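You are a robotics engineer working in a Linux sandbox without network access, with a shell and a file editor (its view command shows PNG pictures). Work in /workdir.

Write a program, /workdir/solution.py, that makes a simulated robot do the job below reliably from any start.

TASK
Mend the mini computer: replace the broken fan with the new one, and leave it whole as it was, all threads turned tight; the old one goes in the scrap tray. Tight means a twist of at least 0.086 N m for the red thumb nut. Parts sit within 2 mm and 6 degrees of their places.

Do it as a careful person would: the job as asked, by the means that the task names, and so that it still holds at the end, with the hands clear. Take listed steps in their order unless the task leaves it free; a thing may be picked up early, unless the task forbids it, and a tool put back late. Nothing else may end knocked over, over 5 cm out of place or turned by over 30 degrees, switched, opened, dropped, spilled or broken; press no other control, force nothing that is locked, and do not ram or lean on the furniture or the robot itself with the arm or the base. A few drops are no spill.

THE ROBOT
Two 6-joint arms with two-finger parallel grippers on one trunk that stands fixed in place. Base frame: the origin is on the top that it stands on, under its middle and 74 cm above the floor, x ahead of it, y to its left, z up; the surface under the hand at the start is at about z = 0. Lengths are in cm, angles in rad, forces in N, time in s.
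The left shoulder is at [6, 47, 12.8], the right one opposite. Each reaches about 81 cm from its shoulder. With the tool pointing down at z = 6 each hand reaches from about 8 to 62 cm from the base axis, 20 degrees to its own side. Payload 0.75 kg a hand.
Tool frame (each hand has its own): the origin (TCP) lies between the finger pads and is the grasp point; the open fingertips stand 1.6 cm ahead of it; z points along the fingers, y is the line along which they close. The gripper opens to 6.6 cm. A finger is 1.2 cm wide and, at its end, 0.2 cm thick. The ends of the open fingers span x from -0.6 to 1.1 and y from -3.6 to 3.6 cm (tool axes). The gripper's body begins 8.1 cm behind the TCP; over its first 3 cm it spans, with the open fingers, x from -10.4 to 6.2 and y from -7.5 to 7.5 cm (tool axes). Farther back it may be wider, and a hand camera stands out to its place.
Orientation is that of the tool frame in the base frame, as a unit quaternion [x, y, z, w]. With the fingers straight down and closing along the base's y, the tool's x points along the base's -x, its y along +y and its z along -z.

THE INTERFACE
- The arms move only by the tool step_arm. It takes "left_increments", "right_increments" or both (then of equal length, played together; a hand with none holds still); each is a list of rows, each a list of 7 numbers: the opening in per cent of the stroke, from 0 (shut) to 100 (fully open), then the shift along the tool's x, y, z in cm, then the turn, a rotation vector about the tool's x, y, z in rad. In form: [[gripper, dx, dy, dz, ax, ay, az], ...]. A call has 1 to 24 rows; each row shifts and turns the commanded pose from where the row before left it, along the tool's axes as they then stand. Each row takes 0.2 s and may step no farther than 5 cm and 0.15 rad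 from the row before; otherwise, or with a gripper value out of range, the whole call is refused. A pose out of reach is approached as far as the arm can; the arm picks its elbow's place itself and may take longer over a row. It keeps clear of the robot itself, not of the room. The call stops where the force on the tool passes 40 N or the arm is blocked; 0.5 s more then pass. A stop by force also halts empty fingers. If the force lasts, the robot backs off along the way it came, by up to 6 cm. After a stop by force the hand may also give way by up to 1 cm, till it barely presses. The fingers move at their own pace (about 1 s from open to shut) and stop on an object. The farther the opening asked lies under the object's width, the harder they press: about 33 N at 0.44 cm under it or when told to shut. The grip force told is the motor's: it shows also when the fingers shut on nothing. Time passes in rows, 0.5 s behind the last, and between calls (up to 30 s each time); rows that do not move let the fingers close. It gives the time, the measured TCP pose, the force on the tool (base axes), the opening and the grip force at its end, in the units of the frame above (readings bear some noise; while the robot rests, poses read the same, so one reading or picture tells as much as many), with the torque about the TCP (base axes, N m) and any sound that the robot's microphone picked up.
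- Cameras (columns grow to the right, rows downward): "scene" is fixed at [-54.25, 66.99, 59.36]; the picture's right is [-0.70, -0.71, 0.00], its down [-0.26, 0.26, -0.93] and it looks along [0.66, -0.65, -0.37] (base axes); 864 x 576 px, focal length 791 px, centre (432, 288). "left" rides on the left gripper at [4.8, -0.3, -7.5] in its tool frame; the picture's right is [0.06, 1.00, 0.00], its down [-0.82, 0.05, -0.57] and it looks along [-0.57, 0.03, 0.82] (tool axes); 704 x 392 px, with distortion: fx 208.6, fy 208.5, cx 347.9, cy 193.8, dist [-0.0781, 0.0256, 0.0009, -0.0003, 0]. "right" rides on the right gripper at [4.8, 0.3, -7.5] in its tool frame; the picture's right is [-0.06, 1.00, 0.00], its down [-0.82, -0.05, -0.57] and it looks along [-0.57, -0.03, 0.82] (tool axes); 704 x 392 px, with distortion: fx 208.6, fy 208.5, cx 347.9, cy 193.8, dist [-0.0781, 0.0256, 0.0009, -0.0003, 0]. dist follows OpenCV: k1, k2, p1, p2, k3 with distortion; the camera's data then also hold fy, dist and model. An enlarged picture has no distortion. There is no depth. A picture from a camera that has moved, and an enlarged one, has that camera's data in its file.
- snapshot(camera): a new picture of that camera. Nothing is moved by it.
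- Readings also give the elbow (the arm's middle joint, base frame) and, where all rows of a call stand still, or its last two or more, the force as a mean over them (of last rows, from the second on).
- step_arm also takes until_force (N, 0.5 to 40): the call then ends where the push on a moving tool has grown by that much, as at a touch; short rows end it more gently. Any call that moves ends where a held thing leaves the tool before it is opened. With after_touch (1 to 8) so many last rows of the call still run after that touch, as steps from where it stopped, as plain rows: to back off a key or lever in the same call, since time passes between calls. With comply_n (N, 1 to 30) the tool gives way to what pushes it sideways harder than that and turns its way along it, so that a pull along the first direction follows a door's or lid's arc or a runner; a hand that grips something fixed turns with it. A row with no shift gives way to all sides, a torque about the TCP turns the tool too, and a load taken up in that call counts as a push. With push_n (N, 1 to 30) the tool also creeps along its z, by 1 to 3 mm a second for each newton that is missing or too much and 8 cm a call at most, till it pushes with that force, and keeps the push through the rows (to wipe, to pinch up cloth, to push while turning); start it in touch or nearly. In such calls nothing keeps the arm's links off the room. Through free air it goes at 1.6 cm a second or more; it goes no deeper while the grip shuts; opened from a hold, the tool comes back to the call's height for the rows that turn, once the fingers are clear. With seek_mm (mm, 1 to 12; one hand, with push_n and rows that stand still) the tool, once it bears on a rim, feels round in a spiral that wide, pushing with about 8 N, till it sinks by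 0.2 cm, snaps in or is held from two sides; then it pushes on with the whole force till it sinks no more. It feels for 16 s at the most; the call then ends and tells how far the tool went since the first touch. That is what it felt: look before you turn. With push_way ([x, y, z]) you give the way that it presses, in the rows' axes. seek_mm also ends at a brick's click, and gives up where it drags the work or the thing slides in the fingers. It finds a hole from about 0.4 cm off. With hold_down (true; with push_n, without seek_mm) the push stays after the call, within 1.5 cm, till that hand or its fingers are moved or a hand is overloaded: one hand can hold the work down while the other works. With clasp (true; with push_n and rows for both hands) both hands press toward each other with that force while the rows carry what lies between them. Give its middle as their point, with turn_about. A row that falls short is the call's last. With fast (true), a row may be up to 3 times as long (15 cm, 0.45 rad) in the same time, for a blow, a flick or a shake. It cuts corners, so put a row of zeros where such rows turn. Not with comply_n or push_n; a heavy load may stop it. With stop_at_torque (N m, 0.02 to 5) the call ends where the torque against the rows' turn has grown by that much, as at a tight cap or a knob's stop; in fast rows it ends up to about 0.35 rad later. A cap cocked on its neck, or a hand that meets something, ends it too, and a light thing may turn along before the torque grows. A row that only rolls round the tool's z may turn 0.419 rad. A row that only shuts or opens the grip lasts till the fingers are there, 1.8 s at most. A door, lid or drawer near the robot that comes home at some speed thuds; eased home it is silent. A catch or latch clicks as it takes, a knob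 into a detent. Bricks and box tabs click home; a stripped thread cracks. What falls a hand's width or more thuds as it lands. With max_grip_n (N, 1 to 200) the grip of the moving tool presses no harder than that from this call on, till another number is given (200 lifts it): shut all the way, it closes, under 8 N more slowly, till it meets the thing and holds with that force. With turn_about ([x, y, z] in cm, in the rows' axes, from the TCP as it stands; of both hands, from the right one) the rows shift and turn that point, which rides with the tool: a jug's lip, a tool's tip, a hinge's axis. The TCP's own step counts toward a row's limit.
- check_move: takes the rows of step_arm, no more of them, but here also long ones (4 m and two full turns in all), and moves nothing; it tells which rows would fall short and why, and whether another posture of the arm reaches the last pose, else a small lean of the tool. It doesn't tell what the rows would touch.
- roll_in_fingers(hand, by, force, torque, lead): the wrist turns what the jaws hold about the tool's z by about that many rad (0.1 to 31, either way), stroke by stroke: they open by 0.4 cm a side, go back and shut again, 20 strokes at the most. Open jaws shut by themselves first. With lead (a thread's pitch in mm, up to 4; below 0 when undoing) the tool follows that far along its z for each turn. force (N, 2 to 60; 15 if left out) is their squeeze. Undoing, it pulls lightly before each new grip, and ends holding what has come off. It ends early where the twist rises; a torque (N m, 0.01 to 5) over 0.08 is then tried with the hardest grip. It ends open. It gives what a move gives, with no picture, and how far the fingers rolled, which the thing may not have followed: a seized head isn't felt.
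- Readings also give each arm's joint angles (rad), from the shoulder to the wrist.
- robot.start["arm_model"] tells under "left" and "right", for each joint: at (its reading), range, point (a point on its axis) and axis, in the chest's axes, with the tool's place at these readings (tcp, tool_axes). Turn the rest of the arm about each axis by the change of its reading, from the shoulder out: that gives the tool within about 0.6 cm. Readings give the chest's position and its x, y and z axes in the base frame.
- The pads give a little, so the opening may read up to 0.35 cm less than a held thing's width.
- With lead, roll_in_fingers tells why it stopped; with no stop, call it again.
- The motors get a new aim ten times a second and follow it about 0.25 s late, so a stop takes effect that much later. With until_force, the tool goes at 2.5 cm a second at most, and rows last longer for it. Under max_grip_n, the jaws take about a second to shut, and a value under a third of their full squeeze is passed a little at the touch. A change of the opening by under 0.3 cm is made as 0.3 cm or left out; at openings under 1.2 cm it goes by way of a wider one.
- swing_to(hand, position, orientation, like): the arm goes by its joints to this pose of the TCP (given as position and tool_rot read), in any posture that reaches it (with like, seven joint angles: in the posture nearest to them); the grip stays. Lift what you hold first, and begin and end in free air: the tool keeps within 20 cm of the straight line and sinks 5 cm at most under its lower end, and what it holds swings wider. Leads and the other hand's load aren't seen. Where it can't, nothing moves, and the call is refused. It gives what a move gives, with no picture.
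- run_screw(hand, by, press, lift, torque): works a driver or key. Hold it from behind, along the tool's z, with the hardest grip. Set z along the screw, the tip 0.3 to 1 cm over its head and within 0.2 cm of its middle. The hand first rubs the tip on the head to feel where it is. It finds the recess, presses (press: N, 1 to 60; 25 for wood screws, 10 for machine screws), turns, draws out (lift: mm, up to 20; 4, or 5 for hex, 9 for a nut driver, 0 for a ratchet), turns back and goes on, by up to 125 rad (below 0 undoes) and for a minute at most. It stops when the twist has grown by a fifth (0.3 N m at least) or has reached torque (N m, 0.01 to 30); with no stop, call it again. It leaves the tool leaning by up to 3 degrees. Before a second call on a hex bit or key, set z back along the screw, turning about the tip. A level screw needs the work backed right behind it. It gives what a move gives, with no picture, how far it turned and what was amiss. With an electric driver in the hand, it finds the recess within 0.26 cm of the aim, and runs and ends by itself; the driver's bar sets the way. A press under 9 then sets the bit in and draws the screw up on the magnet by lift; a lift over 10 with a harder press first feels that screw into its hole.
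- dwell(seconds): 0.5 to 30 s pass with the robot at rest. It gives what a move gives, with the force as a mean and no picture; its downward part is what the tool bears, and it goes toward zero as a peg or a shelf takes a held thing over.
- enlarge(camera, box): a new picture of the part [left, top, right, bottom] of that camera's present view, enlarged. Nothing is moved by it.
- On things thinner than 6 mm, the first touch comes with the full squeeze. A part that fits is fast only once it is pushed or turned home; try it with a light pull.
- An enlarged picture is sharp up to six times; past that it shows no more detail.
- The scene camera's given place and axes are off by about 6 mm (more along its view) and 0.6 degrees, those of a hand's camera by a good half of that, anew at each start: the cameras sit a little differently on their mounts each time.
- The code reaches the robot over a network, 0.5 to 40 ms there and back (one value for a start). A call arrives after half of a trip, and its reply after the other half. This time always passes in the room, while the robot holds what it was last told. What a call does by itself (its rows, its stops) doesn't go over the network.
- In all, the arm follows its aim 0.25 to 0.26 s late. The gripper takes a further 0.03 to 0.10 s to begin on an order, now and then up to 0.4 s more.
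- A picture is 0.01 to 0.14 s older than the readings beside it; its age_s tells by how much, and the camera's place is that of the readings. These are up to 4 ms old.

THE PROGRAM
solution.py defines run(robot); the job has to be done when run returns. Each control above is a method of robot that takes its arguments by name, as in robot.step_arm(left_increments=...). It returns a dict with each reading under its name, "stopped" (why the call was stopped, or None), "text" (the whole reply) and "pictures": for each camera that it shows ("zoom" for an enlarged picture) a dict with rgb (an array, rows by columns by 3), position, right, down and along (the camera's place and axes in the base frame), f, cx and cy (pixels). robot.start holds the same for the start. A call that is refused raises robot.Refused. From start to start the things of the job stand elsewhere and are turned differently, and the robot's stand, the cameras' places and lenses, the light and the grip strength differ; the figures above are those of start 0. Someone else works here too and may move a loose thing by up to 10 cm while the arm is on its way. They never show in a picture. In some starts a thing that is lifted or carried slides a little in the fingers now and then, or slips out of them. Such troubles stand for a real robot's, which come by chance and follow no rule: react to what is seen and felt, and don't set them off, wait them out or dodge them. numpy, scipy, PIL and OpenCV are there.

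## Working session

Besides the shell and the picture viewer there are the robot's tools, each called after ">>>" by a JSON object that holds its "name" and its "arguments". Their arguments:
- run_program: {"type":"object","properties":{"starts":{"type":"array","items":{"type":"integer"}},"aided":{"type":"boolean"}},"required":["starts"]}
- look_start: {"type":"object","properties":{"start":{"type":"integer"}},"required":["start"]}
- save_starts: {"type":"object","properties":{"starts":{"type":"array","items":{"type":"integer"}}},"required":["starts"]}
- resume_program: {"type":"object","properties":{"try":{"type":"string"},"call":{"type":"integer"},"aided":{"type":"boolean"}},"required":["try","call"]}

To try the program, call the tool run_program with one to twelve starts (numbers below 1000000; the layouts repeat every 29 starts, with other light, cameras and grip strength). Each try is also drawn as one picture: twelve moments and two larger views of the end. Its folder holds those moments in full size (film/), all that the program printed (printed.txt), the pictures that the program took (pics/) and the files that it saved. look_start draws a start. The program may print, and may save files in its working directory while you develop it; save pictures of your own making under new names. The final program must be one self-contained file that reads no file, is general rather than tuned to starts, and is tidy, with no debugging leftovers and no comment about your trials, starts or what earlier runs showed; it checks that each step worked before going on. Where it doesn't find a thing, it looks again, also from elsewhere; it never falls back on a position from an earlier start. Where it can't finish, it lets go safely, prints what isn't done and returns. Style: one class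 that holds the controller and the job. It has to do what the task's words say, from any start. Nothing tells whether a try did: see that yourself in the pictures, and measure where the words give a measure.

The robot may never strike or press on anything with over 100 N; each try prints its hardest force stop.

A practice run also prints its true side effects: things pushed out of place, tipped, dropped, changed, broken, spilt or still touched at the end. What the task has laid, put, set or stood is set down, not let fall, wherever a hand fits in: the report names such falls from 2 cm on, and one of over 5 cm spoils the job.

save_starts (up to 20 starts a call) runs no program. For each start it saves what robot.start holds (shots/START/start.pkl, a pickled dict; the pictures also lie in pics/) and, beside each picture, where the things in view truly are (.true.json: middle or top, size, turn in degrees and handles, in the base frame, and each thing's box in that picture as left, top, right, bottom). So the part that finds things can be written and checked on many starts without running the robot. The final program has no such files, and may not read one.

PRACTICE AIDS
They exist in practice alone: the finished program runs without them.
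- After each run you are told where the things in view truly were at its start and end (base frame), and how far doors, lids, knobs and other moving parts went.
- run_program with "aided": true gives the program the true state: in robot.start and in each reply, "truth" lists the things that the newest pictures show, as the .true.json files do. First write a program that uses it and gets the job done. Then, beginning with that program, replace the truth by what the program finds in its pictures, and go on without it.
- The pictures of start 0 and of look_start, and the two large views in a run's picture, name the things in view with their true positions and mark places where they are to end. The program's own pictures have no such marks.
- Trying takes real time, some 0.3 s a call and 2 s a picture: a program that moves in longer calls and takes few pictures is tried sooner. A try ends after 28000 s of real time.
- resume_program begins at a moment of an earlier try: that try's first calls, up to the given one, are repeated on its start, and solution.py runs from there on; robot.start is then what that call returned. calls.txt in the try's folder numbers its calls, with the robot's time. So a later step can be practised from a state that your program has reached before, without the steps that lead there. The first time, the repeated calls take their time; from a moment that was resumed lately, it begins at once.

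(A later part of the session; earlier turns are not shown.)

```bash
cd /workdir; cat dev/see.py
```

```text
    # ------------------------------------------------------------ seeing
    def look(self, eye, points=None):
        """A picture of a hand's or the scene's camera, enlarged around the given points if there are any."""
        if points is None:
            pic = self.robot.snapshot(camera=eye.hand)['pictures'][eye.hand]
            eye.lens = {key: value for key, value in pic.items() if key != 'rgb'}
            eye.size = np.array(np.shape(pic['rgb'])[1::-1])
        if eye is self.scene:
            camera, fingers = pose(eye.lens['position']), []
            camera[:3, :3] = Rotation.from_matrix(np.transpose([eye.lens[k] for k in ('right', 'down', 'along')])).as_matrix()
        else:
            camera, fingers = self.tool(eye) @ eye.mount, [apply(inv(eye.mount), s) for s in finger_solids(self.width(eye))]
        if points is not None:
            u = project(eye.lens, apply(inv(camera), points))
            low, high = np.clip(u.min(0), 0, eye.size - 40), np.clip(u.max(0), 40, eye.size)
            half = eye.size * np.clip(((high - low) / eye.size).max(), 0.19, 0.7) / 2
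            middle = np.clip((low + high) / 2, half, eye.size - half)
            box = [int(v) for v in (*(middle - half), *(middle + half))]
            pic = self.robot.enlarge(camera=eye.hand, box=box)['pictures']['zoom']
        return view_of(pic, camera, fingers)

    def past_load(self, eye, view):
        return hiding(view, [apply(inv(eye.mount) @ eye.hold, eye.held.solid)]) if eye.held else view

    def find_mount(self, arm):
        """Measure from the open fingers where the camera sits on the hand."""
        self.jaws(arm, FULL_OPEN)
        outline, T = finger_outline(self.width(arm)), inv(MOUNTS[arm.hand])
        tips = apply(self.tool(arm), block(1.5, 3.9, 0, 2.2))
        for points, reaches in ((None, (12, 10, 8, 6, 4, 3, 2, 2)), (tips, (6, 4, 3, 2, 2))):
            view = view_of(self.look(arm, points).pic, None)
            T, share = fit(view, outline, T, (0.4, 0.4, 0.4, 0.003, 0.003, 0.006), reaches)
            arm.mount = inv(T)
        print('mount', arm.hand, arm.mount[:3, 3].round(2), np.degrees(turn_of(T @ MOUNTS[arm.hand])).round(2), share)  #D
        keep(view, 'mount', T=T, items=[(outline, T)])  #D
        if share < 0.6:
            raise RuntimeError(f'the {arm.hand} fingers are not to be seen')

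    def gauge(self, arm):
        """Find the errors of an arm's joint readings by looking at the computer from several sides."""
        sightings, arm.doubt = [], 0.08
        for height, side, roll, lean in ((19, 0, 0, 0), (15, 0, 0, 0), (16, 4, -0.8, 0), (16, -4, 0.8, 0),
                                         (12, 0, 1.5, 0), (12, 0, -2.0, 0), (15, 0, 0, 0.6)):
            if lean and arm is self.worker:
                continue
            goal = self.over_computer(arm, height, side, roll, lean)
            self.travel(arm, goal)
            if not sightings:
                self.find_mount(arm)
            view = self.see_computer(arm, 1.2 if sightings else 3.0)
            sightings.append((self.joints(arm), arm.mount @ view.computer))
            misfit = self.fit_offsets(arm, sightings)
            self.pc, arm.doubt = self.tool(arm) @ sightings[-1][1], 0.02
        if misfit > 2.5:
            raise RuntimeError(f'the views of the {arm.hand} camera do not agree')
        arm.doubt, arm.gauged = 0.01, True

    def over_computer(self, arm, height, side=0.0, roll=0.0, lean=0.0):
        """A tool pose that points at the computer's top, leaning at least as far as the arm's reach needs."""
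        middle = level(*self.pc[:2, 3], 8, self.bearing(arm, self.pc))
        for tilt in np.arange(lean, 1.0, 0.05):
            goal = (middle @ pose(turn=(0, -tilt, 0))
                    @ level(abs(side) / 2, side, height - 8 + 4 * tilt, roll) @ DOWN)
            if not self.excess(arm, goal).any():
                break
        return goal

    def fit_offsets(self, arm, sightings):
        """Fit the joints' offsets so that all sightings show the computer level and at one place.
        Gives the mean misfit, in units of the sightings' scatter."""
        top = level(0, 0, 7.0)

        def misses(offset):
            seen = [forward(arm, q + offset)[0] @ T @ top for q, T in sightings]
            places = np.array([(*T[:2, 3], wrap(yaw_of(T) - yaw_of(seen[0]))) for T in seen])
            upright = np.array([(T[2, 3] - top[2, 3], *T[:2, 2]) for T in seen])
            q = sightings[0][0]
            tip = (forward(arm, q + offset)[0] - forward(arm, q)[0])[:3, 3]
            return np.r_[offset / 0.07, tip / 0.7, ((places - places.mean(0)) / (0.04, 0.04, 0.004)).ravel(),
                         (upright / (0.05, 0.005, 0.005)).ravel()]
        result = least_squares(misses, arm.offset, loss='soft_l1')
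        arm.offset = result.x
        print('  offsets', np.degrees(arm.offset).round(2), np.abs(result.fun[9:]).mean().round(2))  #D
        return np.abs(result.fun[9:]).mean()

    def seat(self, thing):
        """Where a thing belongs in the computer's frame."""
        stack = [self.old_fan, self.filter, self.guard]
        count = {id(self.filter): 1, id(self.guard): 2}.get(id(thing), 0 if thing.stud is None else 3)
        seat = level(0, 0, SINK_TOP + sum(plate.height for plate in stack[:count]))
        return seat if thing.stud is None else seat @ pose(thing.stud)

    def studs_above(self, height):
        return [drum(x, y, 0.22, min(height, STUD_TOP), STUD_TOP) for x, y, _ in STUDS]

    def computer(self, case_only=False):
        """The model of the computer with all that is on it now."""
        fitted = [thing for thing in self.things if thing.place is not None]
        plates = [thing for thing in fitted if thing.stud is None]
        top = max([SINK_TOP] + [thing.place[2, 3] + thing.height for thing in plates])
        tall = self.studs_above(top) + [apply(thing.place, thing.solid) for thing in fitted if thing.stud is not None]
        case = (CASE, tall + [block(2.85, 2.85, CASE_TOP, top)])
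        model = SimpleNamespace(height=CASE_TOP, parts=[case], cell=0.1, hue=None, period=np.pi, solid=CASE_SOLID)
        if plates and not case_only:
            model.height, model.cell = top, plates[-1].cell
            model.parts.insert(0, (moved(plates[-1].place, plates[-1].parts[0][0]), tall))
        return model

    def scan(self, eye, outer, model, last, heights=(0.0,)):
        """Search a camera's whole picture for the outer model, then check likely places against the
        full one in enlarged pictures.  Gives the pose whose yaw is nearest to the last, or None."""
        view = self.past_load(eye, self.look(eye))
        keep(view, 'scan')  #D
        cell = 2.2 * outer.cell
        yaws = np.arange(0, outer.period + 0.01, 1.5 * cell / outer.solid[:, 0].max())
        known = [thing.pose for thing in self.things if thing.pose is not None and thing is not model]
        for height in heights:
            guesses = [guess for guess in matches(view, outer, level(18, 0, height), 42, yaws, cell, 8, 2.5)
                       if all(np.linalg.norm((guess - T)[:2, 3]) > 3 for T in known)
                       and (not height or room(guess[:3, 3], [(self.pc, CASE_SOLID)]) < 0.5)]
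            for guess in guesses[:3]:
                close = self.past_load(eye, self.look(eye, apply(guess, outer.solid * 1.4)))
                T, share = locate(close, model, guess, 1.0, 0.13 * bool(outer.period), eye.doubt)
                keep(close, 'scan', T=T, items=[(p, T) for p, _ in model.parts] if T is not None else [])  #D
                print('  scan', eye.hand, len(VIEWS) - 1, getattr(model, 'name', 'pc'), guess[:3, 3], round(share, 2))  #D
                if share > 0.65:
                    found = close.camera @ T
                    turn = wrap(yaw_of(found) - last, outer.period) if outer.period else 0.0
                    return level(*found[:2, 3], height, last + turn)
        return None

    def search(self, arm, last, *wanted):
        """Look from one place after another: around the last known pose, then all over the table."""
        places = []
        if last is not None:
            over = level(*last[:2, 3], 21, self.bearing(arm, last))
            places = [(arm, over @ level(ahead, side, 0) @ DOWN) for ahead, side in ((3, 0), (-6, 4), (10, -4))]
        places.append((self.scene, None))
        places += [(eye, level(x, 0.35 * eye.shoulder[1], 30) @ DOWN) for x in (24, 10, 37) for eye in self.arms
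                   if eye is arm or self.pressing is None and not eye.held]
        for eye, goal in places:
            if goal is not None:
                self.travel(eye, goal)
            found = self.scan(eye, *wanted)
            if found is not None:
                return found
        return None

    def find_computer(self, arm):
        last = -1.73 if self.pc is None else yaw_of(self.pc)
        found = self.search(arm, self.pc, self.computer(True), self.computer(), last)
        if found is None:
            raise RuntimeError('the computer is not to be seen')
        self.pc = found

    def find(self, arm, thing):
        """Search for a loose thing, which may have been moved or have fallen on the table or the case."""
        last = 0.0 if thing.pose is None else yaw_of(thing.pose)
        found = self.search(arm, thing.pose, thing, thing, last, (0.0,) if thing.pose is None else (0.0, CASE_TOP))
        if found is None:
            raise RuntimeError(f'the {thing.name} is not to be seen')
        thing.pose = found

    def see_computer(self, arm, reach=0.8, case_only=False):
        """Measure where the computer is.  If it is not about where it was, find it, and raise."""
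        view = self.look(arm, apply(self.pc, np.vstack([block(3 + reach, 3 + reach, 6, 9), block(5, 5, 4, 4)])))
        model, bare = self.computer(case_only), self.past_load(arm, view)
        spread = (0.3, 0.3, 0.3, max(arm.doubt, 0.02 * case_only), max(arm.doubt, 0.02 * case_only), 0.05)
        T, share = track(bare, model, inv(view.camera) @ self.pc, spread, (10, 8, 5, 3, 2, 2))
        if share < 0.8:
            print('  tracking', share)  #D
            T, share = max((T, share), locate(bare, model, flat(self.pc), reach, 0.13, arm.doubt), key=lambda f: f[1])
        keep(bare, 'pc', T=T, items=[(p, T) for p, _ in model.parts])  #D
        if share < 0.6:
            self.lost = True
            raise RuntimeError('the computer is not where it was')
        self.pc, view.computer = view.camera @ T, T
        print(' pc', len(VIEWS) - 1, round(share, 2), apply(self.pc, (0, 0, 7.8)), np.degrees([yaw_of(self.pc), tilt_of(self.pc)]))  #D
        return view

    def see_plate(self, arm, thing, reach=0.8):
        """Measure how the top plate sits on the studs; it may have sunk or tipped since it was last seen."""
        view = self.see_computer(arm, reach, True)
        across = np.array([1, -1, 0]) / np.sqrt(2)
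        guesses = [thing.place] + [
            level(0, 0, height, yaw_of(thing.place)) @ pose(turn=tip * across) for tip in (0, 0.1, -0.1, 0.2, -0.2)
            for height in np.arange(self.seat(thing)[2, 3], STUD_TOP + 0.5, 0.3)]
        best = (None, 0.0)
        for guess in guesses:
            studs = [apply(view.computer, s) for s in self.studs_above(guess[2, 3] + thing.height)]
            best = max(best, track(hiding(view, studs), thing, view.computer @ guess, (0.2, 0.2, 0.2, 0.05, 0.05, 0.05),
                                   (8, 5, 3, 2, 2)), key=lambda found: found[1])
            if best[1] > 0.85:
                break
        keep(view, 'plate', T=best[0], items=[(thing.parts[0][0], best[0])] if best[1] else [])  #D
        if best[1] < 0.65:
            thing.pose, thing.place = flat(self.pc @ thing.place), None
            raise RuntimeError(f'the {thing.name} is not on the studs')
        thing.place = inv(view.computer) @ best[0]
        print(' plate', len(VIEWS) - 1, round(best[1], 2), (twist(inv(self.seat(thing)) @ thing.place) * MM).round(1))  #D

    def see_nut(self, arm, nut):
        """Measure how far a nut on its stud stands above its seat."""
        view, seat = self.see_computer(arm), self.seat(nut)
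        best = (None, 0.0)
        for height in (nut.place[2, 3], *(seat[2, 3] + np.arange(0, 0.7, 0.2))):
            guess = view.computer @ level(*seat[:2, 3], height)
            best = max(best, fit(view, NUT, guess, (0.02, 0.02, 0.3, 0.002, 0.002, 0.002), (6, 4, 3, 2)), key=lambda f: f[1])
            if best[1] > 0.75:
                break
        print('  nut', round((inv(view.computer @ seat) @ best[0])[2, 3], 3) if best[1] else None, round(best[1], 2))  #D
        if best[1] < 0.5:
            raise RuntimeError('a thumb nut is not to be seen on its stud')
        nut.place = level(*seat[:2, 3], (inv(view.computer) @ best[0])[2, 3])
        return nut.place[2, 3] - seat[2, 3]

    def see_load(self, arm, view=None):
        """Measure how the held thing lies in the fingers, where it may have slid."""
        thing, best = arm.held, (None, 0.0)
        if abs(self.width(arm) - thing.width + 0.1) > 0.35:
            raise RuntimeError(f'the {thing.name} has slipped from the fingers')
        view = view or self.look(arm, apply(self.tool(arm) @ arm.hold, thing.solid * 1.3))
        if thing.place is not None:
            view = hiding(view, [apply(view.computer, s) for s in self.studs_above(thing.place[2, 3] + thing.height)])
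        middle = pose((0.37, 0, TIP - thing.bite / 2))
        for turn, x, z in product((0, 0.1, -0.1, 0.25, -0.25), (0, 0.3, -0.3, 0.6, -0.6), (0, 0.3)):
            guess = inv(arm.mount) @ middle @ pose((x, 0, z), (0, turn, 0)) @ inv(middle) @ arm.hold
            best = max(best, track(view, thing, guess, (0.2, 0.2, 0.2, 0.06, 0.06, 0.02), (8, 6, 4, 3, 2, 2)), key=lambda f: f[1])
            if best[1] > 0.8:
                break
        keep(view, 'load', T=best[0], items=[(thing.parts[0][0], best[0])] if best[1] else [])  #D
        if best[1] < 0.6:
            raise RuntimeError(f'the {thing.name} is not to be seen in the fingers')
        print(' load', len(VIEWS) - 1, round(best[1], 2), (twist(inv(arm.hold) @ arm.mount @ best[0]) * MM).round(1))  #D
        arm.hold = arm.mount @ best[0]

    def see_loose(self, arm, thing, reach):
        """Measure where a loose thing lies.  Tells whether it is about where it was."""
        half = thing.solid[:, :2].max() + reach + 0.5
        view = self.past_load(arm, self.look(arm, apply(thing.pose, block(half, half, 0, thing.height))))
        T, share = locate(view, thing, thing.pose, reach, 0.13 * bool(thing.period), 0.01)
        keep(view, 'loose', T=T, items=[(thing.parts[0][0], T)] if T is not None else [])  #D
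        print(' loose', len(VIEWS) - 1, round(share, 2), (twist(inv(thing.pose) @ view.camera @ T) * MM).round(1) if share else '')  #D
        if share > 0.6:
            thing.pose = view.camera @ T
        return share > 0.6
```

```bash
cd /workdir; cat dev/old/job.py; echo ------; cat dev/harness.py dev/mk.py dev/v.py dev/off.py dev/mont.py
```

```text
    # ------------------------------------------------------------ the computer
    def setup(self):
        self.old_fan = plate('broken fan', OLD_FAN, 1.5, 0.9)
        self.new_fan = plate('new fan', NEW_FAN, 1.5, 0.9)
        self.filter = plate('dust filter', FILTER, 0.6, 0.38)
        self.guard = plate('finger guard', GUARD, 0.5, 0.32)
        self.nuts = [thumb_nut(stud) for stud in STUDS]
        self.stack = [self.old_fan, self.filter, self.guard, *self.nuts]     # what is on the studs

    def seat(self, thing):
        """Where a thing sits, or is to sit next, in the computer's frame."""
        below = self.stack[:self.stack.index(thing)] if thing in self.stack else self.stack
        height = SINK_TOP + sum(other.height for other in below if other.stud is None)
        return level(0, 0, height) if thing.stud is None else level(*thing.stud, height + thing.rise)

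    def computer(self):
        """The model of the computer with all that is on it now."""
        plates = [thing for thing in self.stack if thing.stud is None]
        top = SINK_TOP + sum(thing.height for thing in plates)
        tall = [drum(x, y, 0.22, top, STUD_TOP) for x, y in STUDS]
        tall += [apply(self.seat(nut), nut.solid) for nut in self.stack if nut.stud]
        case = (CASE, tall + [block(2.85, 2.85, CASE_TOP, top)])
        if not plates:
            return SimpleNamespace(height=CASE_TOP, parts=[case])
        return SimpleNamespace(height=top, parts=[(moved(self.seat(plates[-1]), plates[-1].parts[0][0]), tall), case])

    def past_load(self, arm, view):
        return hiding(view, [apply(inv(arm.mount) @ arm.hold, arm.held.solid)]) if arm.held else view

    def see_computer(self, arm, reach=0.6, turn=0.0, note=False):
        view = self.look(arm, apply(self.pc, np.vstack([block(3 + reach, 3 + reach, 6, 9), block(5, 5, 4, 4)])))
        model, bare = self.computer(), self.past_load(arm, view)
        T, share = track(bare, model, inv(view.camera) @ self.pc, (0.3, 0.3, 0.3, arm.doubt, arm.doubt, 0.05), (8, 5, 3, 2, 2))
        if share < 0.8:
            print('  tracking', share)
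            T, share = locate(bare, model, self.pc, reach, turn, arm.doubt)
        keep(bare, 'pc', T=T, items=[(p, T) for p, _ in model.parts] if T is not None else [])
        if share < 0.6:
            raise Trouble('the computer is not to be seen')
        if note:
            arm.sightings.append(SimpleNamespace(group=self.epoch, joints=view.joints, height=model.height, noise=1,
                                                 in_tool=arm.mount @ T @ level(0, 0, model.height)))
            self.calibrate(arm)
        self.pc = self.tool(arm) @ arm.mount @ T
        print(' pc', len(VIEWS) - 1, round(share, 2), apply(self.pc, (0, 0, 7.8)), np.degrees([yaw_of(self.pc), tilt_of(self.pc)]))
        view.computer = T
        return view

    def see_load(self, arm, view=None):
        """Measure how the held thing lies in the fingers."""
        thing = arm.held
        view = view or self.look(arm, apply(self.tool(arm) @ arm.hold, thing.solid * 1.3))
        T, share = track(view, thing, inv(arm.mount) @ arm.hold, (0.2, 0.1, 0.2, 0.05, 0.05, 0.02), (8, 6, 4, 3, 2, 2))
        keep(view, 'load', T=T, items=[(thing.parts[0][0], T)])
        print(' load', len(VIEWS) - 1, round(share, 2), twist(inv(arm.hold) @ arm.mount @ T) * [10, 10, 10, 57, 57, 57])
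        arm.hold = arm.mount @ T

    def see_loose(self, arm, thing, reach=1.5):
        view = self.look(arm, apply(thing.pose, block(thing.width / 2 + reach + 0.5, thing.width / 2 + reach + 0.5, 0, thing.height)))
        T, share = locate(view, thing, thing.pose, reach, 0.15 if thing.stud is None else 0, 0.003)
        keep(view, 'loose', T=T, items=[(thing.parts[0][0], T)] if T is not None else [])
        if share < 0.6:
            raise Trouble(f'the {thing.name} is not to be seen')
        print(' loose', len(VIEWS) - 1, round(share, 2), twist(inv(thing.pose) @ view.camera @ T) * [10, 10, 10, 57, 57, 57])
        thing.pose = view.camera @ T

    # ------------------------------------------------------------ handling
    def grip_on(self, thing, yaw, ahead=0.37):
        """The tool's pose in the frame of a thing that it takes."""
        return level(0, 0, thing.height - thing.bite + TIP, yaw) @ DOWN @ pose((-ahead, 0, 0))

    def facing(self, arm, place, period=0.0):
        """The yaw in the frame place at which the hand looks away from its shoulder."""
        out = place[:2, 3] - arm.points[0, :2]
        yaw = wrap(np.arctan2(out[1], out[0]) - yaw_of(place))
        return period * np.round(yaw / period) if period else yaw

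    def rise(self, arm, height, stride=1.0):
        here = forward(arm, arm.aim - arm.lag + arm.offset)[0]
        self.move(arm, level(0, 0, height - here[2, 3]) @ here, stride)

    def travel(self, arm, goal, height=13.0):
        """Go to a pose by way of a height that clears the things on the table."""
        if self.tool(arm)[2, 3] < height - 0.7:
            self.rise(arm, height)
        self.move(arm, level(0, 0, max(0.0, height - goal[2, 3])) @ goal)
        if goal[2, 3] < height:
            self.move(arm, goal, 1.0)

    def close_on(self, arm, thing, place, force=20):
        before = self.tool(arm)
        self.jaws(arm, 0, max_grip_n=force)
        print('  shut', self.width(arm), self.now[arm.hand + '_finger_force'], (inv(before) @ self.tool(arm))[:3, 3] * 10)
        if abs(self.width(arm) - thing.width + 0.1) > 0.3:
            raise Trouble(f'the fingers missed the {thing.name}')
        arm.held, arm.hold = thing, inv(before) @ place
        arm.hold[1, 3] = 0

    def let_go(self, arm):
        thing, arm.held = arm.held, None
        thing.pose = self.tool(arm) @ arm.hold
        self.jaws(arm, min(thing.width + 1.2, FULL_OPEN))

    def set_down(self, arm, place):
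        goal = place @ inv(arm.hold)
        self.travel(arm, level(0, 0, 1.2) @ goal)
        self.settle(arm, level(0, 0, 0.8) @ goal, 0.3, 0.3)
        self.move(arm, level(0, 0, -0.4) @ goal, 0.15)
        print('  down', (self.tool(arm) @ arm.hold)[:3, 3], self.force(arm))
        self.let_go(arm)
        self.rise(arm, 5)

    def pick_up(self, arm, thing):
        grip = self.grip_on(thing, self.facing(arm, thing.pose, 0 if thing.stud else np.pi / 2))
        self.jaws(arm, min(thing.width + 1.6, FULL_OPEN))
        self.travel(arm, level(0, 0, 3.5) @ thing.pose @ grip)
        self.see_loose(arm, thing)
        self.settle(arm, level(0, 0, 1.5) @ thing.pose @ grip, 0.3, 0.3)
        self.see_loose(arm, thing, 0.5)
        self.settle(arm, thing.pose @ grip, 0.15, 0.1, 16)
        self.close_on(arm, thing, thing.pose)
        self.rise(arm, 5)
        self.see_load(arm)

    def lift_off(self, arm, thing):
        """Draw the top plate off the studs."""
        grip = self.seat(thing) @ self.grip_on(thing, self.facing(arm, self.pc, np.pi / 2))
        self.jaws(arm, FULL_OPEN)
        self.travel(arm, level(0, 0, 3.5) @ self.pc @ grip)
        self.see_computer(arm, 1.5, 0.1)
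        self.move(arm, self.pc @ grip, 0.5)
        self.settle(arm, self.pc @ grip, 0.2, 0.2)
        self.see_computer(arm)
        self.settle(arm, self.pc @ grip, 0.1, 0.07, 20)
        self.close_on(arm, thing, self.pc @ self.seat(thing))
        self.stack.remove(thing)
        clear = STUD_TOP + 1.5 - self.seat(thing)[2, 3]
        self.move(arm, self.pc @ level(0, 0, clear) @ grip, 0.2)
        print('  lifted', twist(inv(self.pc @ level(0, 0, clear) @ grip) @ self.tool(arm)), self.force(arm))
        self.see_load(arm)

    def put_on(self, arm, thing):
        """Slide the held plate or nut onto the studs."""
        seat = self.seat(thing)
        low = seat[2, 3]
        if thing.stud:
            seat = seat @ level(0, 0, 0, self.facing(arm, self.pc) - yaw_of(inv(arm.hold) @ DOWN))
        def tool_at(height):
            return self.pc @ level(0, 0, height - low) @ seat @ inv(arm.hold)
        self.travel(arm, tool_at(STUD_TOP + 2.5) @ pose((-3.5, 0, 0)))
        self.see_load(arm, self.see_computer(arm, 1.5, 0.1))
        for attempt in range(5):
            self.move(arm, tool_at(STUD_TOP + 1.0), 0.7)
            self.settle(arm, tool_at(STUD_TOP + 0.6), 0.15, 0.25)
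            self.see_load(arm, self.see_computer(arm))
            q = self.aim_for(arm, tool_at(STUD_TOP)) - arm.lag + arm.offset
            q[1] += 0.45 / forward(arm, q)[1][2, 1]
            self.settle(arm, forward(arm, q)[0], 0.06, 0.2, 20)
            self.dip(arm, 1.6)
            at = inv(self.pc @ level(0, 0, -low) @ seat) @ self.tool(arm) @ arm.hold
            print('  dipped', twist(at) * [10, 10, 1, 57, 57, 57], self.force(arm))
            if at[2, 3] < STUD_TOP - 0.35:
                break
        else:
            raise Trouble(f'the {thing.name} does not go onto the studs')
        self.move(arm, tool_at(low - 0.6), 0.2)
        at = inv(self.pc @ level(0, 0, -low) @ seat) @ self.tool(arm) @ arm.hold
        print('  seated', low, twist(at) * [10, 10, 1, 57, 57, 57], self.force(arm))
        self.let_go(arm)
        self.stack.append(thing)

    # ------------------------------------------------------------ the nuts
    def see_nut(self, arm, nut):
        """Measure how far a nut on its stud stands above the guard."""
        view = self.see_computer(arm)
        T, share = fit(view, NUT, view.computer @ self.seat(nut), (0.01, 0.01, 0.3, 0.002, 0.002, 0.002), (6, 4, 3, 2))
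        nut.rise += (inv(view.computer @ self.seat(nut)) @ T)[2, 3]
        print('  nut', round(nut.rise, 3), round(share, 2))

    def over_nut(self, arm, nut, roll, above=0.0):
        goal = self.pc @ level(0, 0, above) @ self.seat(nut) @ self.grip_on(nut, 0, 0)
        return goal @ pose(turn=(0, 0, self.aim_for(arm, goal)[5] - roll))

    def take_nut(self, arm, nut, roll, force):
        """Grip a nut on its stud in line with the wrist, which is rolled to that angle."""
        self.roll(arm, roll)
        self.see_nut(arm, nut)
        goal = self.over_nut(arm, nut, roll)
        miss = twist(inv(goal) @ self.tool(arm))
        if np.hypot(*miss[:2]) > 0.09 or abs(miss[2]) > 0.18:
            self.settle(arm, goal, 0.1, 0.18)
        self.close_on(arm, nut, self.pc @ self.seat(nut), force)
        arm.held = None

    def unscrew(self, arm, nut):
        self.jaws(arm, 2.8)
        self.travel(arm, self.over_nut(arm, nut, 0, 2.5))
        self.see_computer(arm, 1.5, 0.1)
        self.settle(arm, self.over_nut(arm, nut, 0, 1.2), 0.25, 0.3)
        for stroke in range(14):
            self.take_nut(arm, nut, -ROLL, 200 if stroke == 0 else 15)
            self.roll(arm, ROLL)
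            if nut.rise > 0.33:
                before = self.tool(arm)
                self.dip(arm, -1.6)
                print('  pull', (self.tool(arm) - before)[:3, 3], self.force(arm))
                if self.tool(arm)[2, 3] > before[2, 3] + 0.6:
                    arm.held = nut
                    self.stack.remove(nut)
                    self.rise(arm, 13)
                    self.see_load(arm)
                    return
                self.dip(arm, 1.6)
            self.jaws(arm, 2.8)
        raise Trouble('a thumb nut does not come off')
------
import pickle,base64,zlib,traceback
np.set_printoptions(precision=3,suppress=True,linewidth=200)
class Counter:
    def __init__(s,robot,n): s.r=robot; s.n=n; s.start=robot.start; s.Refused=robot.Refused; s.truth=robot.start.get('truth')
    def __getattr__(s,name):
        f=getattr(s.r,name)
        def g(**k):
            s.n+=1; r=f(**k)
            if 'truth' in r: s.truth=r['truth']
            return r
        return g
import sys,types
_mod=types.ModuleType('things'); _mod.Thing=Thing; Thing.__module__='things'; sys.modules['things']=_mod
dumps,loads=pickle.dumps,pickle.loads
CK={}; VIEWS=[]
def ck(m,name):
    d={k:v for k,v in vars(m).items() if k!='robot' and not callable(v)}
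    d['now']={k:v for k,v in d['now'].items() if k!='pictures'}
    CK[name]=(m.robot.n,dumps(d)); print('CK',name,m.robot.n,'t',m.now['t'])
def keep(view,tag,**k):
    VIEWS.append(dict(tag=str(len(VIEWS)),kind=tag,pic={a:b for a,b in view.pic.items() if a!='rgb'},png=cv2.imencode('.png',view.rgb)[1],camera=view.camera,free=cv2.imencode('.png',view.free)[1],**k))
def overlay(view,items,name):
    im=cv2.resize(view.rgb[...,::-1].copy(),None,fx=2,fy=2,interpolation=cv2.INTER_CUBIC)
    for o,T in items:
        for u in project(view.pic,apply(T,showing(view,o,T)[:,:3])): cv2.circle(im,tuple(np.round((u*2+.5)*16).astype(int)),14,(0,255,0),-1,cv2.LINE_AA,4)
    cs,_=cv2.findContours(cv2.resize(view.free,None,fx=2,fy=2),cv2.RETR_LIST,cv2.CHAIN_APPROX_SIMPLE); cv2.drawContours(im,cs,-1,(255,0,255),1)
    cv2.imwrite(name+'.jpg',im)
def say(m,tag,hand='left'):
    print(tag,'|',' | '.join(l for l in m.now['text'].split('\n') if not l.startswith(('right_' if hand=='left' else 'left_','chest',hand+'_elbow',hand+' joints'))))
def truth(m,name): return [t for t in m.robot.truth if t['name']==name and 'centre' in t]
def run(robot):
    if STATE:
        m=Mender.__new__(Mender); m.__dict__.update(loads(zlib.decompress(base64.b64decode(STATE[1])))); m.robot=Counter(robot,STATE[0])
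    else: m=Mender(Counter(robot,0))
    try: exp(m)
    except Exception: traceback.print_exc()
    pickle.dump(CK,open('ck.pkl','wb')); pickle.dump(VIEWS,open('views.pkl','wb'))
"""usage: mk.py exp.py [run_dir checkpoint]  -> solution.py with the dev harness"""
import sys,base64,zlib,pickle,os
parts=['geo.py','things.py','ctl.py']+(['job.py'] if os.path.exists('/workdir/dev/job.py') else [])
src=''.join(open('/workdir/dev/'+p).read() for p in parts)
state=None
if len(sys.argv)>2:
    ck=pickle.load(open(f'/workdir/{sys.argv[2]}/ck.pkl','rb'))
    if len(sys.argv)==3: print({k:v[0] for k,v in ck.items()}); sys.exit()
    n,blob=ck[sys.argv[3]]; state=(n,base64.b64encode(zlib.compress(blob)).decode()); print('resume at call',n)
src+=f'\nSTATE={state!r}\n'+open('/workdir/dev/harness.py').read()+open('/workdir/dev/'+sys.argv[1]).read()
open('/workdir/solution.py','w').write(src)
exec(open('/workdir/dev/off.py').read())
V=load(sys.argv[1])
if len(sys.argv)==2: print(list(V)); sys.exit()
ims=[]
for k in sys.argv[4:]:
    im=overlay(V[k],getattr(V[k],'items',[]) if os.environ.get('O') else []); cv2.putText(im,k,(8,40),0,1.3,(0,255,255),2); ims.append(im)
grid(ims,int(sys.argv[2]),'/workdir/m1.png',int(sys.argv[3]))
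# offline helpers
import pickle,sys,os
exec(open('/workdir/dev/geo.py').read()); exec(open('/workdir/dev/things.py').read())
np.set_printoptions(precision=3,suppress=True,linewidth=200)
def load(run):
    out={}
    for v in pickle.load(open(f'/workdir/runs/{run}/views.pkl','rb')):
        pic=dict(v['pic'],rgb=cv2.imdecode(v['png'],1))
        w=view_of(pic,v['camera']); w.free=cv2.imdecode(v['free'],0)
        for k in v:
            if k not in('pic','png','free','camera'): setattr(w,k,v[k])
        out[v['tag']]=w
    return out
def overlay(view,items,name=None,s=2):
    im=cv2.resize(view.rgb[...,::-1].copy(),None,fx=s,fy=s,interpolation=cv2.INTER_CUBIC)
    for o,T in items:
        for u in project(view.pic,apply(T,showing(view,o,T)[:,:3])): cv2.circle(im,tuple(np.round((u*s+(s-1)/2)*16).astype(int)),14,(0,255,0),-1,cv2.LINE_AA,4)
    if name: cv2.imwrite(name,im)
    return im
def rect(view,T,z,half,cell,c=(0,0)):
    g=np.arange(-half,half+cell/2,cell); x,y=np.meshgrid(g+c[0],-g+c[1])
    u=project(view.pic,apply(T,np.stack([x,y,0*x+z],-1))).astype(np.float32)
    return cv2.remap(view.rgb[...,::-1].copy(),u[...,0],u[...,1],cv2.INTER_CUBIC)
def grid(ims,cols,name,w=None):
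    if w: ims=[cv2.resize(i,(w,int(w*i.shape[0]/i.shape[1])),interpolation=cv2.INTER_AREA) for i in ims]
    H=max(i.shape[0] for i in ims); W=max(i.shape[1] for i in ims)
    out=np.zeros((H*((len(ims)+cols-1)//cols),W*cols,3),np.uint8)
    for k,i in enumerate(ims): out[k//cols*H:k//cols*H+i.shape[0],k%cols*W:k%cols*W+i.shape[1]]=i
    cv2.imwrite(name,out)
def shape_fit(model,theta,views,Ts,reaches=(4,3,2,2),sig=None,hide=None,fixT=False):
    """model(theta)->outline (fixed point count). joint fit of theta and poses"""
    theta=np.array(theta,float); t0=theta.copy(); n=len(theta); Ts=list(Ts)
    sig=np.full(n,.3) if sig is None else np.array(sig)
    for reach in reaches:
        o=model(theta); data=[]
        for v,T in zip(views,Ts):
            w=hide(v,T) if hide else v
            oo=np.c_[o[:,:9]]; s=showing(w,oo,T)
            idx=np.nonzero((oo[:,None,:6]==s[None,:,:6]).all(2).any(1))[0]
            e,nn,f=nearest_edges(w,o[idx],T,reach); data.append((idx[f],e[f],nn[f]))
        def res(x):
            o=model(x[:n]); out=[(x[:n]-t0)/sig*.3]
            for k,(v,T,(idx,e,nn)) in enumerate(zip(views,Ts,data)):
                Tk=T if fixT else nudge(T,x[n+6*k:n+6*k+6])
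                out.append(((e-project(v.pic,apply(Tk,o[idx,:3])))*nn).sum(1))
            return np.concatenate(out)
        r=least_squares(res,np.r_[theta,np.zeros(0 if fixT else 6*len(Ts))],loss='cauchy',f_scale=.3*reach,x_scale='jac')
        theta=r.x[:n]
        if not fixT: Ts=[nudge(T,r.x[n+6*k:n+6*k+6]) for k,T in enumerate(Ts)]
    print('theta',theta,'median px',np.median(np.abs(r.fun[n:])).round(2))
    return theta,Ts
import sys,cv2,numpy as np
cols=int(sys.argv[1]); w=int(sys.argv[2]); ims=[]
for f in sys.argv[3:]:
    a=cv2.imread(f); a=cv2.resize(a,(w,int(a.shape[0]*w/a.shape[1])),interpolation=cv2.INTER_AREA if w<a.shape[1] else cv2.INTER_CUBIC)
    cv2.putText(a,'/'.join(f.split('/')[1:]).replace('/pics','')[-34:],(3,14),0,.45,(0,255,255),1); ims.append(a)
h=max(i.shape[0] for i in ims); ims=[np.pad(i,((0,h-i.shape[0]),(0,0),(0,0))) for i in ims]
while len(ims)%cols: ims.append(ims[0]*0)
cv2.imwrite('/workdir/m1.png',np.vstack([np.hstack(ims[i:i+cols]) for i in range(0,len(ims),cols)]))
```

```bash
cd /workdir; cat dev/x11.py; echo -----; cat dev/x13.py; echo ------; cat dev/x14.py; echo -----; cat dev/x.py; echo ----; cat dev/b7.py
```

```text
def lean(arm,p,tilt,spin=0):
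    out=np.array(p[:2])-arm.points[0,:2]; a=np.arctan2(out[1],out[0])+spin
    return level(*p,a)@pose(turn=(0,-tilt,0))@DOWN@pose((-.37,0,-TIP))
def scene(m):
    m.robot.enlarge(camera='scene',box=[150,130,600,430])
def hold(m,p,force):
    R=m.right; p=apply(m.pc,(*p,CASE_TOP)); g=lean(R,p,np.radians(58))
    m.jaws(R,0)
    m.move(R,level(0,-6,10)@g); m.move(R,level(0,0,3)@g,1); m.settle(R,level(0,0,2)@g,.3,.3)
    m.move(R,level(0,0,-3)@g,.3,until_force=10); say(m,'touch','right')
    print((twist(inv(g)@m.tool(R))*[10,10,10,57,57,57]).round(1),m.tool(R)[:3,3])
    way=(m.tool(R)[:3,:3].T@[0,0,-1]).round(3).tolist()
    for k in range(2):
        m.now=m.robot.step_arm(right_increments=[[0,0,0,0,0,0,0]]*20,push_n=force,push_way=way,hold_down=True); say(m,'push','right')
        print((twist(inv(g)@m.tool(R))*[10,10,10,57,57,57]).round(1),m.tool(R)[:3,3])
    scene(m)
def exp(m):
    L=m.left; R=m.right
    grip=grab(m,np.pi/2,-.9,1.1,200)
    hold(m,(-.5,-5),25)
    both(m,L,m.h0)
    G=lambda h:m.pc@level(0,0,h)@grip
    fix=np.zeros(6); h=0
    for k in range(16):
        z=(inv(G(0))@m.tool(L))[2,3]
        h=min(h+.5,3.6-z)
        if not m.shake(L,m.aim_for(L,nudge(G(h),fix)),.5,8): break
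        fix-=tell(m,h,G(h))*[.6,.6,0,.6,.6,.6]; print('     right',m.force(R),m.tool(R)[:3,3])
        if z<-1.2: break
    scene(m)
-----
STIFFNESS=np.array([43,265,227,78,37,10.4])
LOG=[]
def give(arm,q,at):
    T,J=forward(arm,q); Jz=J[2]+np.cross(J[3:].T,at-T[:3,3])[:,2]
    return Jz/100/STIFFNESS, Jz@(Jz/100/STIFFNESS)
def log(m,arm): LOG.append((arm.hand,arm.aim-arm.lag,m.joints(arm),forward(arm,m.joints(arm))[1],m.force(arm),m.now[arm.hand+'_wrist_torque']))
def lean(arm,p,tilt,spin=0):
    out=np.array(p[:2])-arm.points[0,:2]; a=np.arctan2(out[1],out[0])+spin
    return level(*p,a)@pose(turn=(0,-tilt,0))@DOWN@pose((-.87,0,-TIP))
def scene(m):
    m.robot.enlarge(camera='scene',box=[150,130,600,430])
def swing(m,arm,goal,near):
    q=inverse(arm,goal,near)-arm.offset; T=forward(arm,q)[0]; print('swing',q)
    m.now=m.robot.swing_to(hand=arm.hand,position=T[:3,3].tolist(),orientation=Rotation.from_matrix(T[:3,:3]).as_quat().tolist(),like=np.insert(q,2,0).tolist())
    arm.aim=q; say(m,'swung',arm.hand)
def hold(m,p,force):
    R=m.right; p=apply(m.pc,(*p,CASE_TOP)); g=lean(R,p,np.radians(62))
    m.jaws(R,0,max_grip_n=8)
    out=p[:2]-R.points[0,:2]
    swing(m,R,level(0,0,9)@g@pose((0,0,-7)),[np.arctan2(out[1],out[0])*0+R.aim[0],.3,1.9,0,-.4,0])
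    m.move(R,level(0,0,3)@g,1); m.settle(R,level(0,0,2)@g,.3,.3)
    m.move(R,level(0,0,-.5)@g,.3); log(m,R)
    print('touch',(twist(inv(g)@m.tool(R))*[10,10,10,57,57,57]).round(1),m.force(R))
    base=R.aim.copy(); d,c=give(R,base,p); print('give',d,c)
    for F in np.arange(5,force+1,5):
        m.play(R,[R.aim+(base-d*F-R.aim)*min(1,k/4) for k in range(1,7)]); log(m,R)
        T=m.tool(R); print(F,(apply(T,(.87,0,TIP))-p).round(2),np.degrees(turn_of(inv(g)@T)).round(1),m.force(R),m.joints(R))
    scene(m); m.rel=(base,g)
def release(m):
    R=m.right; base,g=m.rel
    m.play(R,[R.aim+(base-R.aim)*min(1,k/8) for k in range(1,10)])
    m.move(R,level(0,0,9)@g@pose((0,0,-7)),1.5)
    swing(m,R,level(28,-40,28)@DOWN,[.4,0,1.3,0,1.8,.4])

def drive(m,L,G,h1,step,limit=30,at=(-2,-2),F=0,n=22):
    fix=np.zeros(6); z=lambda:-(inv(G(0))@m.tool(L))[2,3]
    for k in range(n):
        h=z()+step; q=m.aim_for(L,nudge(G(h),fix)); d,c=give(L,q,apply(m.pc,(*at,6+h)))
        if not m.shake(L,q+d*F,.5,8): break
        log(m,L); print('F',round(F,1),end=' ')
        miss=tell(m,h,G(h)); fix-=miss*[.5,.5,0,.5,.5,.5]; F+=miss[2]/c
        if (z()-h1)*step>0 or abs(m.force(L)[2])>limit: break
        if abs(turn_of(inv(m.h0)@L.hold)[:2]).max()>.05: print('PIVOT'); break
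    return F,z()
def unload(m,L,G,h):
    m.shake(L,m.aim_for(L,G(h)),.5,8); m.settle(L,G(h),.1,.1,3); tell(m,h,G(h))
def exp(m):
    L=m.left; R=m.right
    grip=grab(m,np.pi/2,-1.2,1.1,200)
    hold(m,(-1.5,-4.5),25)
    both(m,L,m.h0)
    G=lambda h:m.pc@level(0,0,h)@grip
    F,h=drive(m,L,G,1.0,.45,F=10)
    unload(m,L,G,h); m.h=h; m.grip=grip; ck(m,'mid')
    print('down'); F,h=drive(m,L,G,h-.4,-.3,F=-5)
    unload(m,L,G,h)
    print('open'); m.jaws(L,6.6); both(m,L,m.h0); m.robot.dwell(seconds=5); both(m,L,m.h0)
    keep(m.look(L,apply(m.pc,block(3,3,5,9))),'x')
------
STIFFNESS=np.array([43,265,227,78,37,10.4])
LOG=[]
def give(arm,q,at):
    T,J=forward(arm,q); Jz=J[2]+np.cross(J[3:].T,at-T[:3,3])[:,2]
    return Jz/100/STIFFNESS, Jz@(Jz/100/STIFFNESS)
def log(m,arm): LOG.append((arm.hand,arm.aim-arm.lag,m.joints(arm),forward(arm,m.joints(arm))[1],m.force(arm),m.now[arm.hand+'_wrist_torque']))
def lean(arm,p,tilt,spin=0):
    out=np.array(p[:2])-arm.points[0,:2]; a=np.arctan2(out[1],out[0])+spin
    return level(*p,a)@pose(turn=(0,-tilt,0))@DOWN@pose((-.87,0,-TIP))
def scene(m):
    m.robot.enlarge(camera='scene',box=[150,130,600,430])
def swing(m,arm,goal,near):
    q=inverse(arm,goal,near)-arm.offset; T=forward(arm,q)[0]; print('swing',q)
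    m.now=m.robot.swing_to(hand=arm.hand,position=T[:3,3].tolist(),orientation=Rotation.from_matrix(T[:3,:3]).as_quat().tolist(),like=np.insert(q,2,0).tolist())
    arm.aim=q; say(m,'swung',arm.hand)
def hold(m,p,force):
    R=m.right; p=apply(m.pc,(*p,CASE_TOP)); g=lean(R,p,np.radians(62))
    m.jaws(R,0,max_grip_n=8)
    out=p[:2]-R.points[0,:2]
    swing(m,R,level(0,0,9)@g@pose((0,0,-7)),[np.arctan2(out[1],out[0])*0+R.aim[0],.3,1.9,0,-.4,0])
    m.move(R,level(0,0,3)@g,1); m.settle(R,level(0,0,2)@g,.3,.3)
    m.move(R,level(0,0,-.5)@g,.3); log(m,R)
    print('touch',(twist(inv(g)@m.tool(R))*[10,10,10,57,57,57]).round(1),m.force(R))
    base=R.aim.copy(); d,c=give(R,base,p); print('give',d,c)
    for F in np.arange(5,force+1,5):
        m.play(R,[R.aim+(base-d*F-R.aim)*min(1,k/4) for k in range(1,7)]); log(m,R)
        T=m.tool(R); print(F,(apply(T,(.87,0,TIP))-p).round(2),np.degrees(turn_of(inv(g)@T)).round(1),m.force(R),m.joints(R))
    scene(m); m.rel=(base,g)
def release(m):
    R=m.right; base,g=m.rel
    m.play(R,[R.aim+(base-R.aim)*min(1,k/8) for k in range(1,10)])
    m.move(R,level(0,0,9)@g@pose((0,0,-7)),1.5)
    swing(m,R,level(28,-40,28)@DOWN,[.4,0,1.3,0,1.8,.4])

def drive(m,L,G,h1,step,limit=30,at=(-2,-2),F=0,n=22):
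    fix=np.zeros(6); z=lambda:-(inv(G(0))@m.tool(L))[2,3]
    for k in range(n):
        h=z()+step; q=m.aim_for(L,nudge(G(h),fix)); d,c=give(L,q,apply(m.pc,(*at,6+h)))
        if not m.shake(L,q+d*F,.5,8): break
        log(m,L); print('F',round(F,1),end=' ')
        miss=tell(m,h,G(h)); fix-=miss*[.5,.5,0,.5,.5,.5]; F+=miss[2]/c
        if (z()-h1)*step>0 or abs(m.force(L)[2])>limit: break
        if abs(turn_of(inv(m.h0)@L.hold)[:2]).max()>.05: print('PIVOT'); break
    return F,z()
def unload(m,L,G,h):
    m.shake(L,m.aim_for(L,G(h)),.5,8); m.settle(L,G(h),.1,.1,3); tell(m,h,G(h))

def exp(m):
    L=m.left; R=m.right; grip=m.grip
    c=level(-2,-2,5.95)
    G=lambda h:m.pc@level(0,0,h)@c@pose(turn=np.array([1,-1,0])*.707*np.radians(1.8))@inv(c)@grip
    F,h=drive(m,L,G,4.0,.4,F=20)
    m.stack.remove(m.old_fan); m.move(L,G(6),.5)
    release(m); ck(m,'out')
    m.see_load(L)
    for z in (4.4,4.0):
        m.settle(L,m.pc@level(0,0,5.2+z)@inv(L.hold),.06,.2,20); both(m,L,m.h0)
    G=lambda h:m.pc@level(0,0,5.2+h)@inv(hold0)
    hold0=L.hold.copy()
    m.dip(L,1.3); tell(m,3,G(3))
    drive(m,L,G,.1,-.3)
-----
LOG=[]
def both(m,L,guess):
    v=m.look(L,apply(m.pc,block(5,5,4,9)))
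    C=SimpleNamespace(height=4,parts=[(CASE,[block(2.9,2.9,4,9)])])
    P,s=track(v,C,inv(v.camera)@m.pc,(.5,.5,1,.05,.05,.05),(16,12,8,5,3,2))
    best=(0,None)
    h=(inv(P)@inv(L.mount)@L.hold)[2,3]
    for dz in (0,-.15,-.3):
        F=SimpleNamespace(height=1.5,parts=[(FAN,[drum(x,y,.25,1.5,max(1.51,8.8-h)) for x,y in STUDS])])
        T,s2=track(v,F,inv(L.mount)@L.hold@level(0,0,dz),(.3,.3,.3,.1,.1,.05),(8,6,4,3,2,2))
        if s2>best[0]: best=(s2,T)
    s2,T=best
    keep(v,'both',T=T,items=[(FAN,T),(CASE,P)])
    L.hold=L.mount@T
    S=[10,10,10,57,57,57]
    print('     ',len(VIEWS)-1,round(s,2),round(s2,2),'fan/pc',(twist(inv(P@level(0,0,5.95))@T@level(0,0,.75))*S).round(1),'fan/grip',(twist(inv(guess@level(0,0,.75))@L.hold@level(0,0,.75))*S).round(1),'pc',(twist(inv(m.pc)@v.camera@P)*S).round(1),'studs',[float(round(10*(apply(inv(P)@T,(x,y,0))[2]-5.2),1)) for x,y in STUDS])

def grab(m,yaw,ahead,bite,force,side=0):
    L=arm=m.left; thing=m.old_fan; thing.bite=bite
    m.jaws(arm, FULL_OPEN)
    grip = m.seat(thing) @ m.grip_on(thing, m.facing(arm, m.pc, np.pi / 2)+yaw,ahead)
    m.travel(arm, level(0, 0, 3.5) @ m.pc @ grip)
    m.see_computer(arm, 1.5, 0.1)
    m.move(arm, m.pc @ grip, 0.5); m.settle(arm, m.pc @ grip, 0.2, 0.2); m.see_computer(arm)
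    m.settle(arm, m.pc @ grip, 0.07, 0.1, 20)
    m.close_on(arm, thing, m.pc @ m.seat(thing),force); m.h0=L.hold.copy()
    both(m,L,m.h0)
    return grip
def tell(m,h,goal):
    L=m.left; miss=twist(inv(goal)@m.tool(L))
    print(round(h,2),(miss*[10,10,10,57,57,57]).round(1),m.force(L).round(1),m.now['left_wrist_torque'],m.width(L),[l for l in m.now['text'].split('\n') if 'sound' in l or 'heard' in l])
    both(m,L,m.h0); return miss
STIFFNESS=np.array([43,265,227,78,37,10.4])
LOG=[]
def give(arm,q,at):
    T,J=forward(arm,q); Jz=J[2]+np.cross(J[3:].T,at-T[:3,3])[:,2]
    return Jz/100/STIFFNESS, Jz@(Jz/100/STIFFNESS)
def log(m,arm): LOG.append((arm.hand,arm.aim-arm.lag,m.joints(arm),forward(arm,m.joints(arm))[1],m.force(arm),m.now[arm.hand+'_wrist_torque']))
def lean(arm,p,tilt,spin=0):
    out=np.array(p[:2])-arm.points[0,:2]; a=np.arctan2(out[1],out[0])+spin
    return level(*p,a)@pose(turn=(0,-tilt,0))@DOWN@pose((-.87,0,-TIP))
def scene(m):
    m.robot.enlarge(camera='scene',box=[150,130,600,430])
def swing(m,arm,goal,near):
    q=inverse(arm,goal,near)-arm.offset; T=forward(arm,q)[0]; print('swing',q)
    m.now=m.robot.swing_to(hand=arm.hand,position=T[:3,3].tolist(),orientation=Rotation.from_matrix(T[:3,:3]).as_quat().tolist(),like=np.insert(q,2,0).tolist())
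    arm.aim=q; say(m,'swung',arm.hand)
def hold(m,p,force):
    R=m.right; p=apply(m.pc,(*p,CASE_TOP)); g=lean(R,p,np.radians(62))
    m.jaws(R,0,max_grip_n=8)
    out=p[:2]-R.points[0,:2]
    swing(m,R,level(0,0,9)@g@pose((0,0,-7)),[np.arctan2(out[1],out[0])*0+R.aim[0],.3,1.9,0,-.4,0])
    m.move(R,level(0,0,3)@g,1); m.settle(R,level(0,0,2)@g,.3,.3)
    m.move(R,level(0,0,-.5)@g,.3); log(m,R)
    print('touch',(twist(inv(g)@m.tool(R))*[10,10,10,57,57,57]).round(1),m.force(R))
    base=R.aim.copy(); d,c=give(R,base,p); print('give',d,c)
    for F in np.arange(5,force+1,5):
        m.play(R,[R.aim+(base-d*F-R.aim)*min(1,k/4) for k in range(1,7)]); log(m,R)
        T=m.tool(R); print(F,(apply(T,(.87,0,TIP))-p).round(2),np.degrees(turn_of(inv(g)@T)).round(1),m.force(R),m.joints(R))
    scene(m); m.rel=(base,g)
def release(m):
    R=m.right; base,g=m.rel
    m.play(R,[R.aim+(base-R.aim)*min(1,k/8) for k in range(1,10)])
    m.move(R,level(0,0,9)@g@pose((0,0,-7)),1.5)
    swing(m,R,level(28,-40,28)@DOWN,[.4,0,1.3,0,1.8,.4])

def drive(m,L,G,h1,step,limit=30,at=(-2,-2),F=0,n=22):
    fix=np.zeros(6); z=lambda:-(inv(G(0))@m.tool(L))[2,3]
    for k in range(n):
        h=z()+step; q=m.aim_for(L,nudge(G(h),fix)); d,c=give(L,q,apply(m.pc,(*at,6+h)))
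        if not m.shake(L,q+d*F,.5,8): break
        log(m,L); print('F',round(F,1),end=' ')
        miss=tell(m,h,G(h)); fix-=miss*[.5,.5,0,.5,.5,.5]; F+=miss[2]/c
        if (z()-h1)*step>0 or abs(m.force(L)[2])>limit: break
        if abs(turn_of(inv(m.h0)@L.hold)[:2]).max()>.05: print('PIVOT'); break
    return F,z()
def unload(m,L,G,h):
    m.shake(L,m.aim_for(L,G(h)),.5,8); m.settle(L,G(h),.1,.1,3); tell(m,h,G(h))

def exp(m):
    L=m.left; R=m.right; grip=m.grip
    c=level(-2,-2,5.95)
    G=lambda h:m.pc@level(0,0,h)@c@pose(turn=np.array([1,-1,0])*.707*np.radians(1.8))@inv(c)@grip
    F,h=drive(m,L,G,4.0,.4,F=20)
    m.stack.remove(m.old_fan); m.move(L,G(6),.5)
    release(m); ck(m,'out')
    m.see_load(L)
    for z in (4.4,4.0):
        m.settle(L,m.pc@level(0,0,5.2+z)@inv(L.hold),.06,.2,20); both(m,L,m.h0)
    G=lambda h:m.pc@level(0,0,5.2+h)@inv(hold0)
    hold0=L.hold.copy()
    m.dip(L,1.3); tell(m,3,G(3))
    drive(m,L,G,.1,-.3)
----
__name__='x'
exec(open('/workdir/dev/b5.py').read())
for s in range(29):
    d=layout(s); t=d['mini computer']; P=level(*t['centre'][:2],0,np.radians(t['yaw']))
    N=apply(P,[(2,2,0),(-2,-2,0)])[:,:2]
    D=lambda p:[round(float(np.hypot(p[0]-6,p[1]-y)),1) for y in(47,-47)]
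    nd=np.max([D(n) for n in N],0); w=int(nd[1]<nd[0]); sh=np.array([6,(-47,47)[w]])-P[:2,3]
    off=np.degrees(wrap(np.arctan2(sh[1],sh[0])-np.radians(t['yaw']+225)))
    g=lambda n:(np.round(d[n]['centre'][:2]).astype(int).tolist(),D(d[n]['centre'])) if n in d else None
    print(s,np.round(t['centre'][:2]),round(t['yaw']),'nuts',nd,'LR'[w],'holder-stud',round(off),'fan',g('new fan'),'tray',g('scrap tray'),'leafgap',round(gap(corners(t),corners(d['leaflet'])),1) if 'leaflet' in d else None)
```

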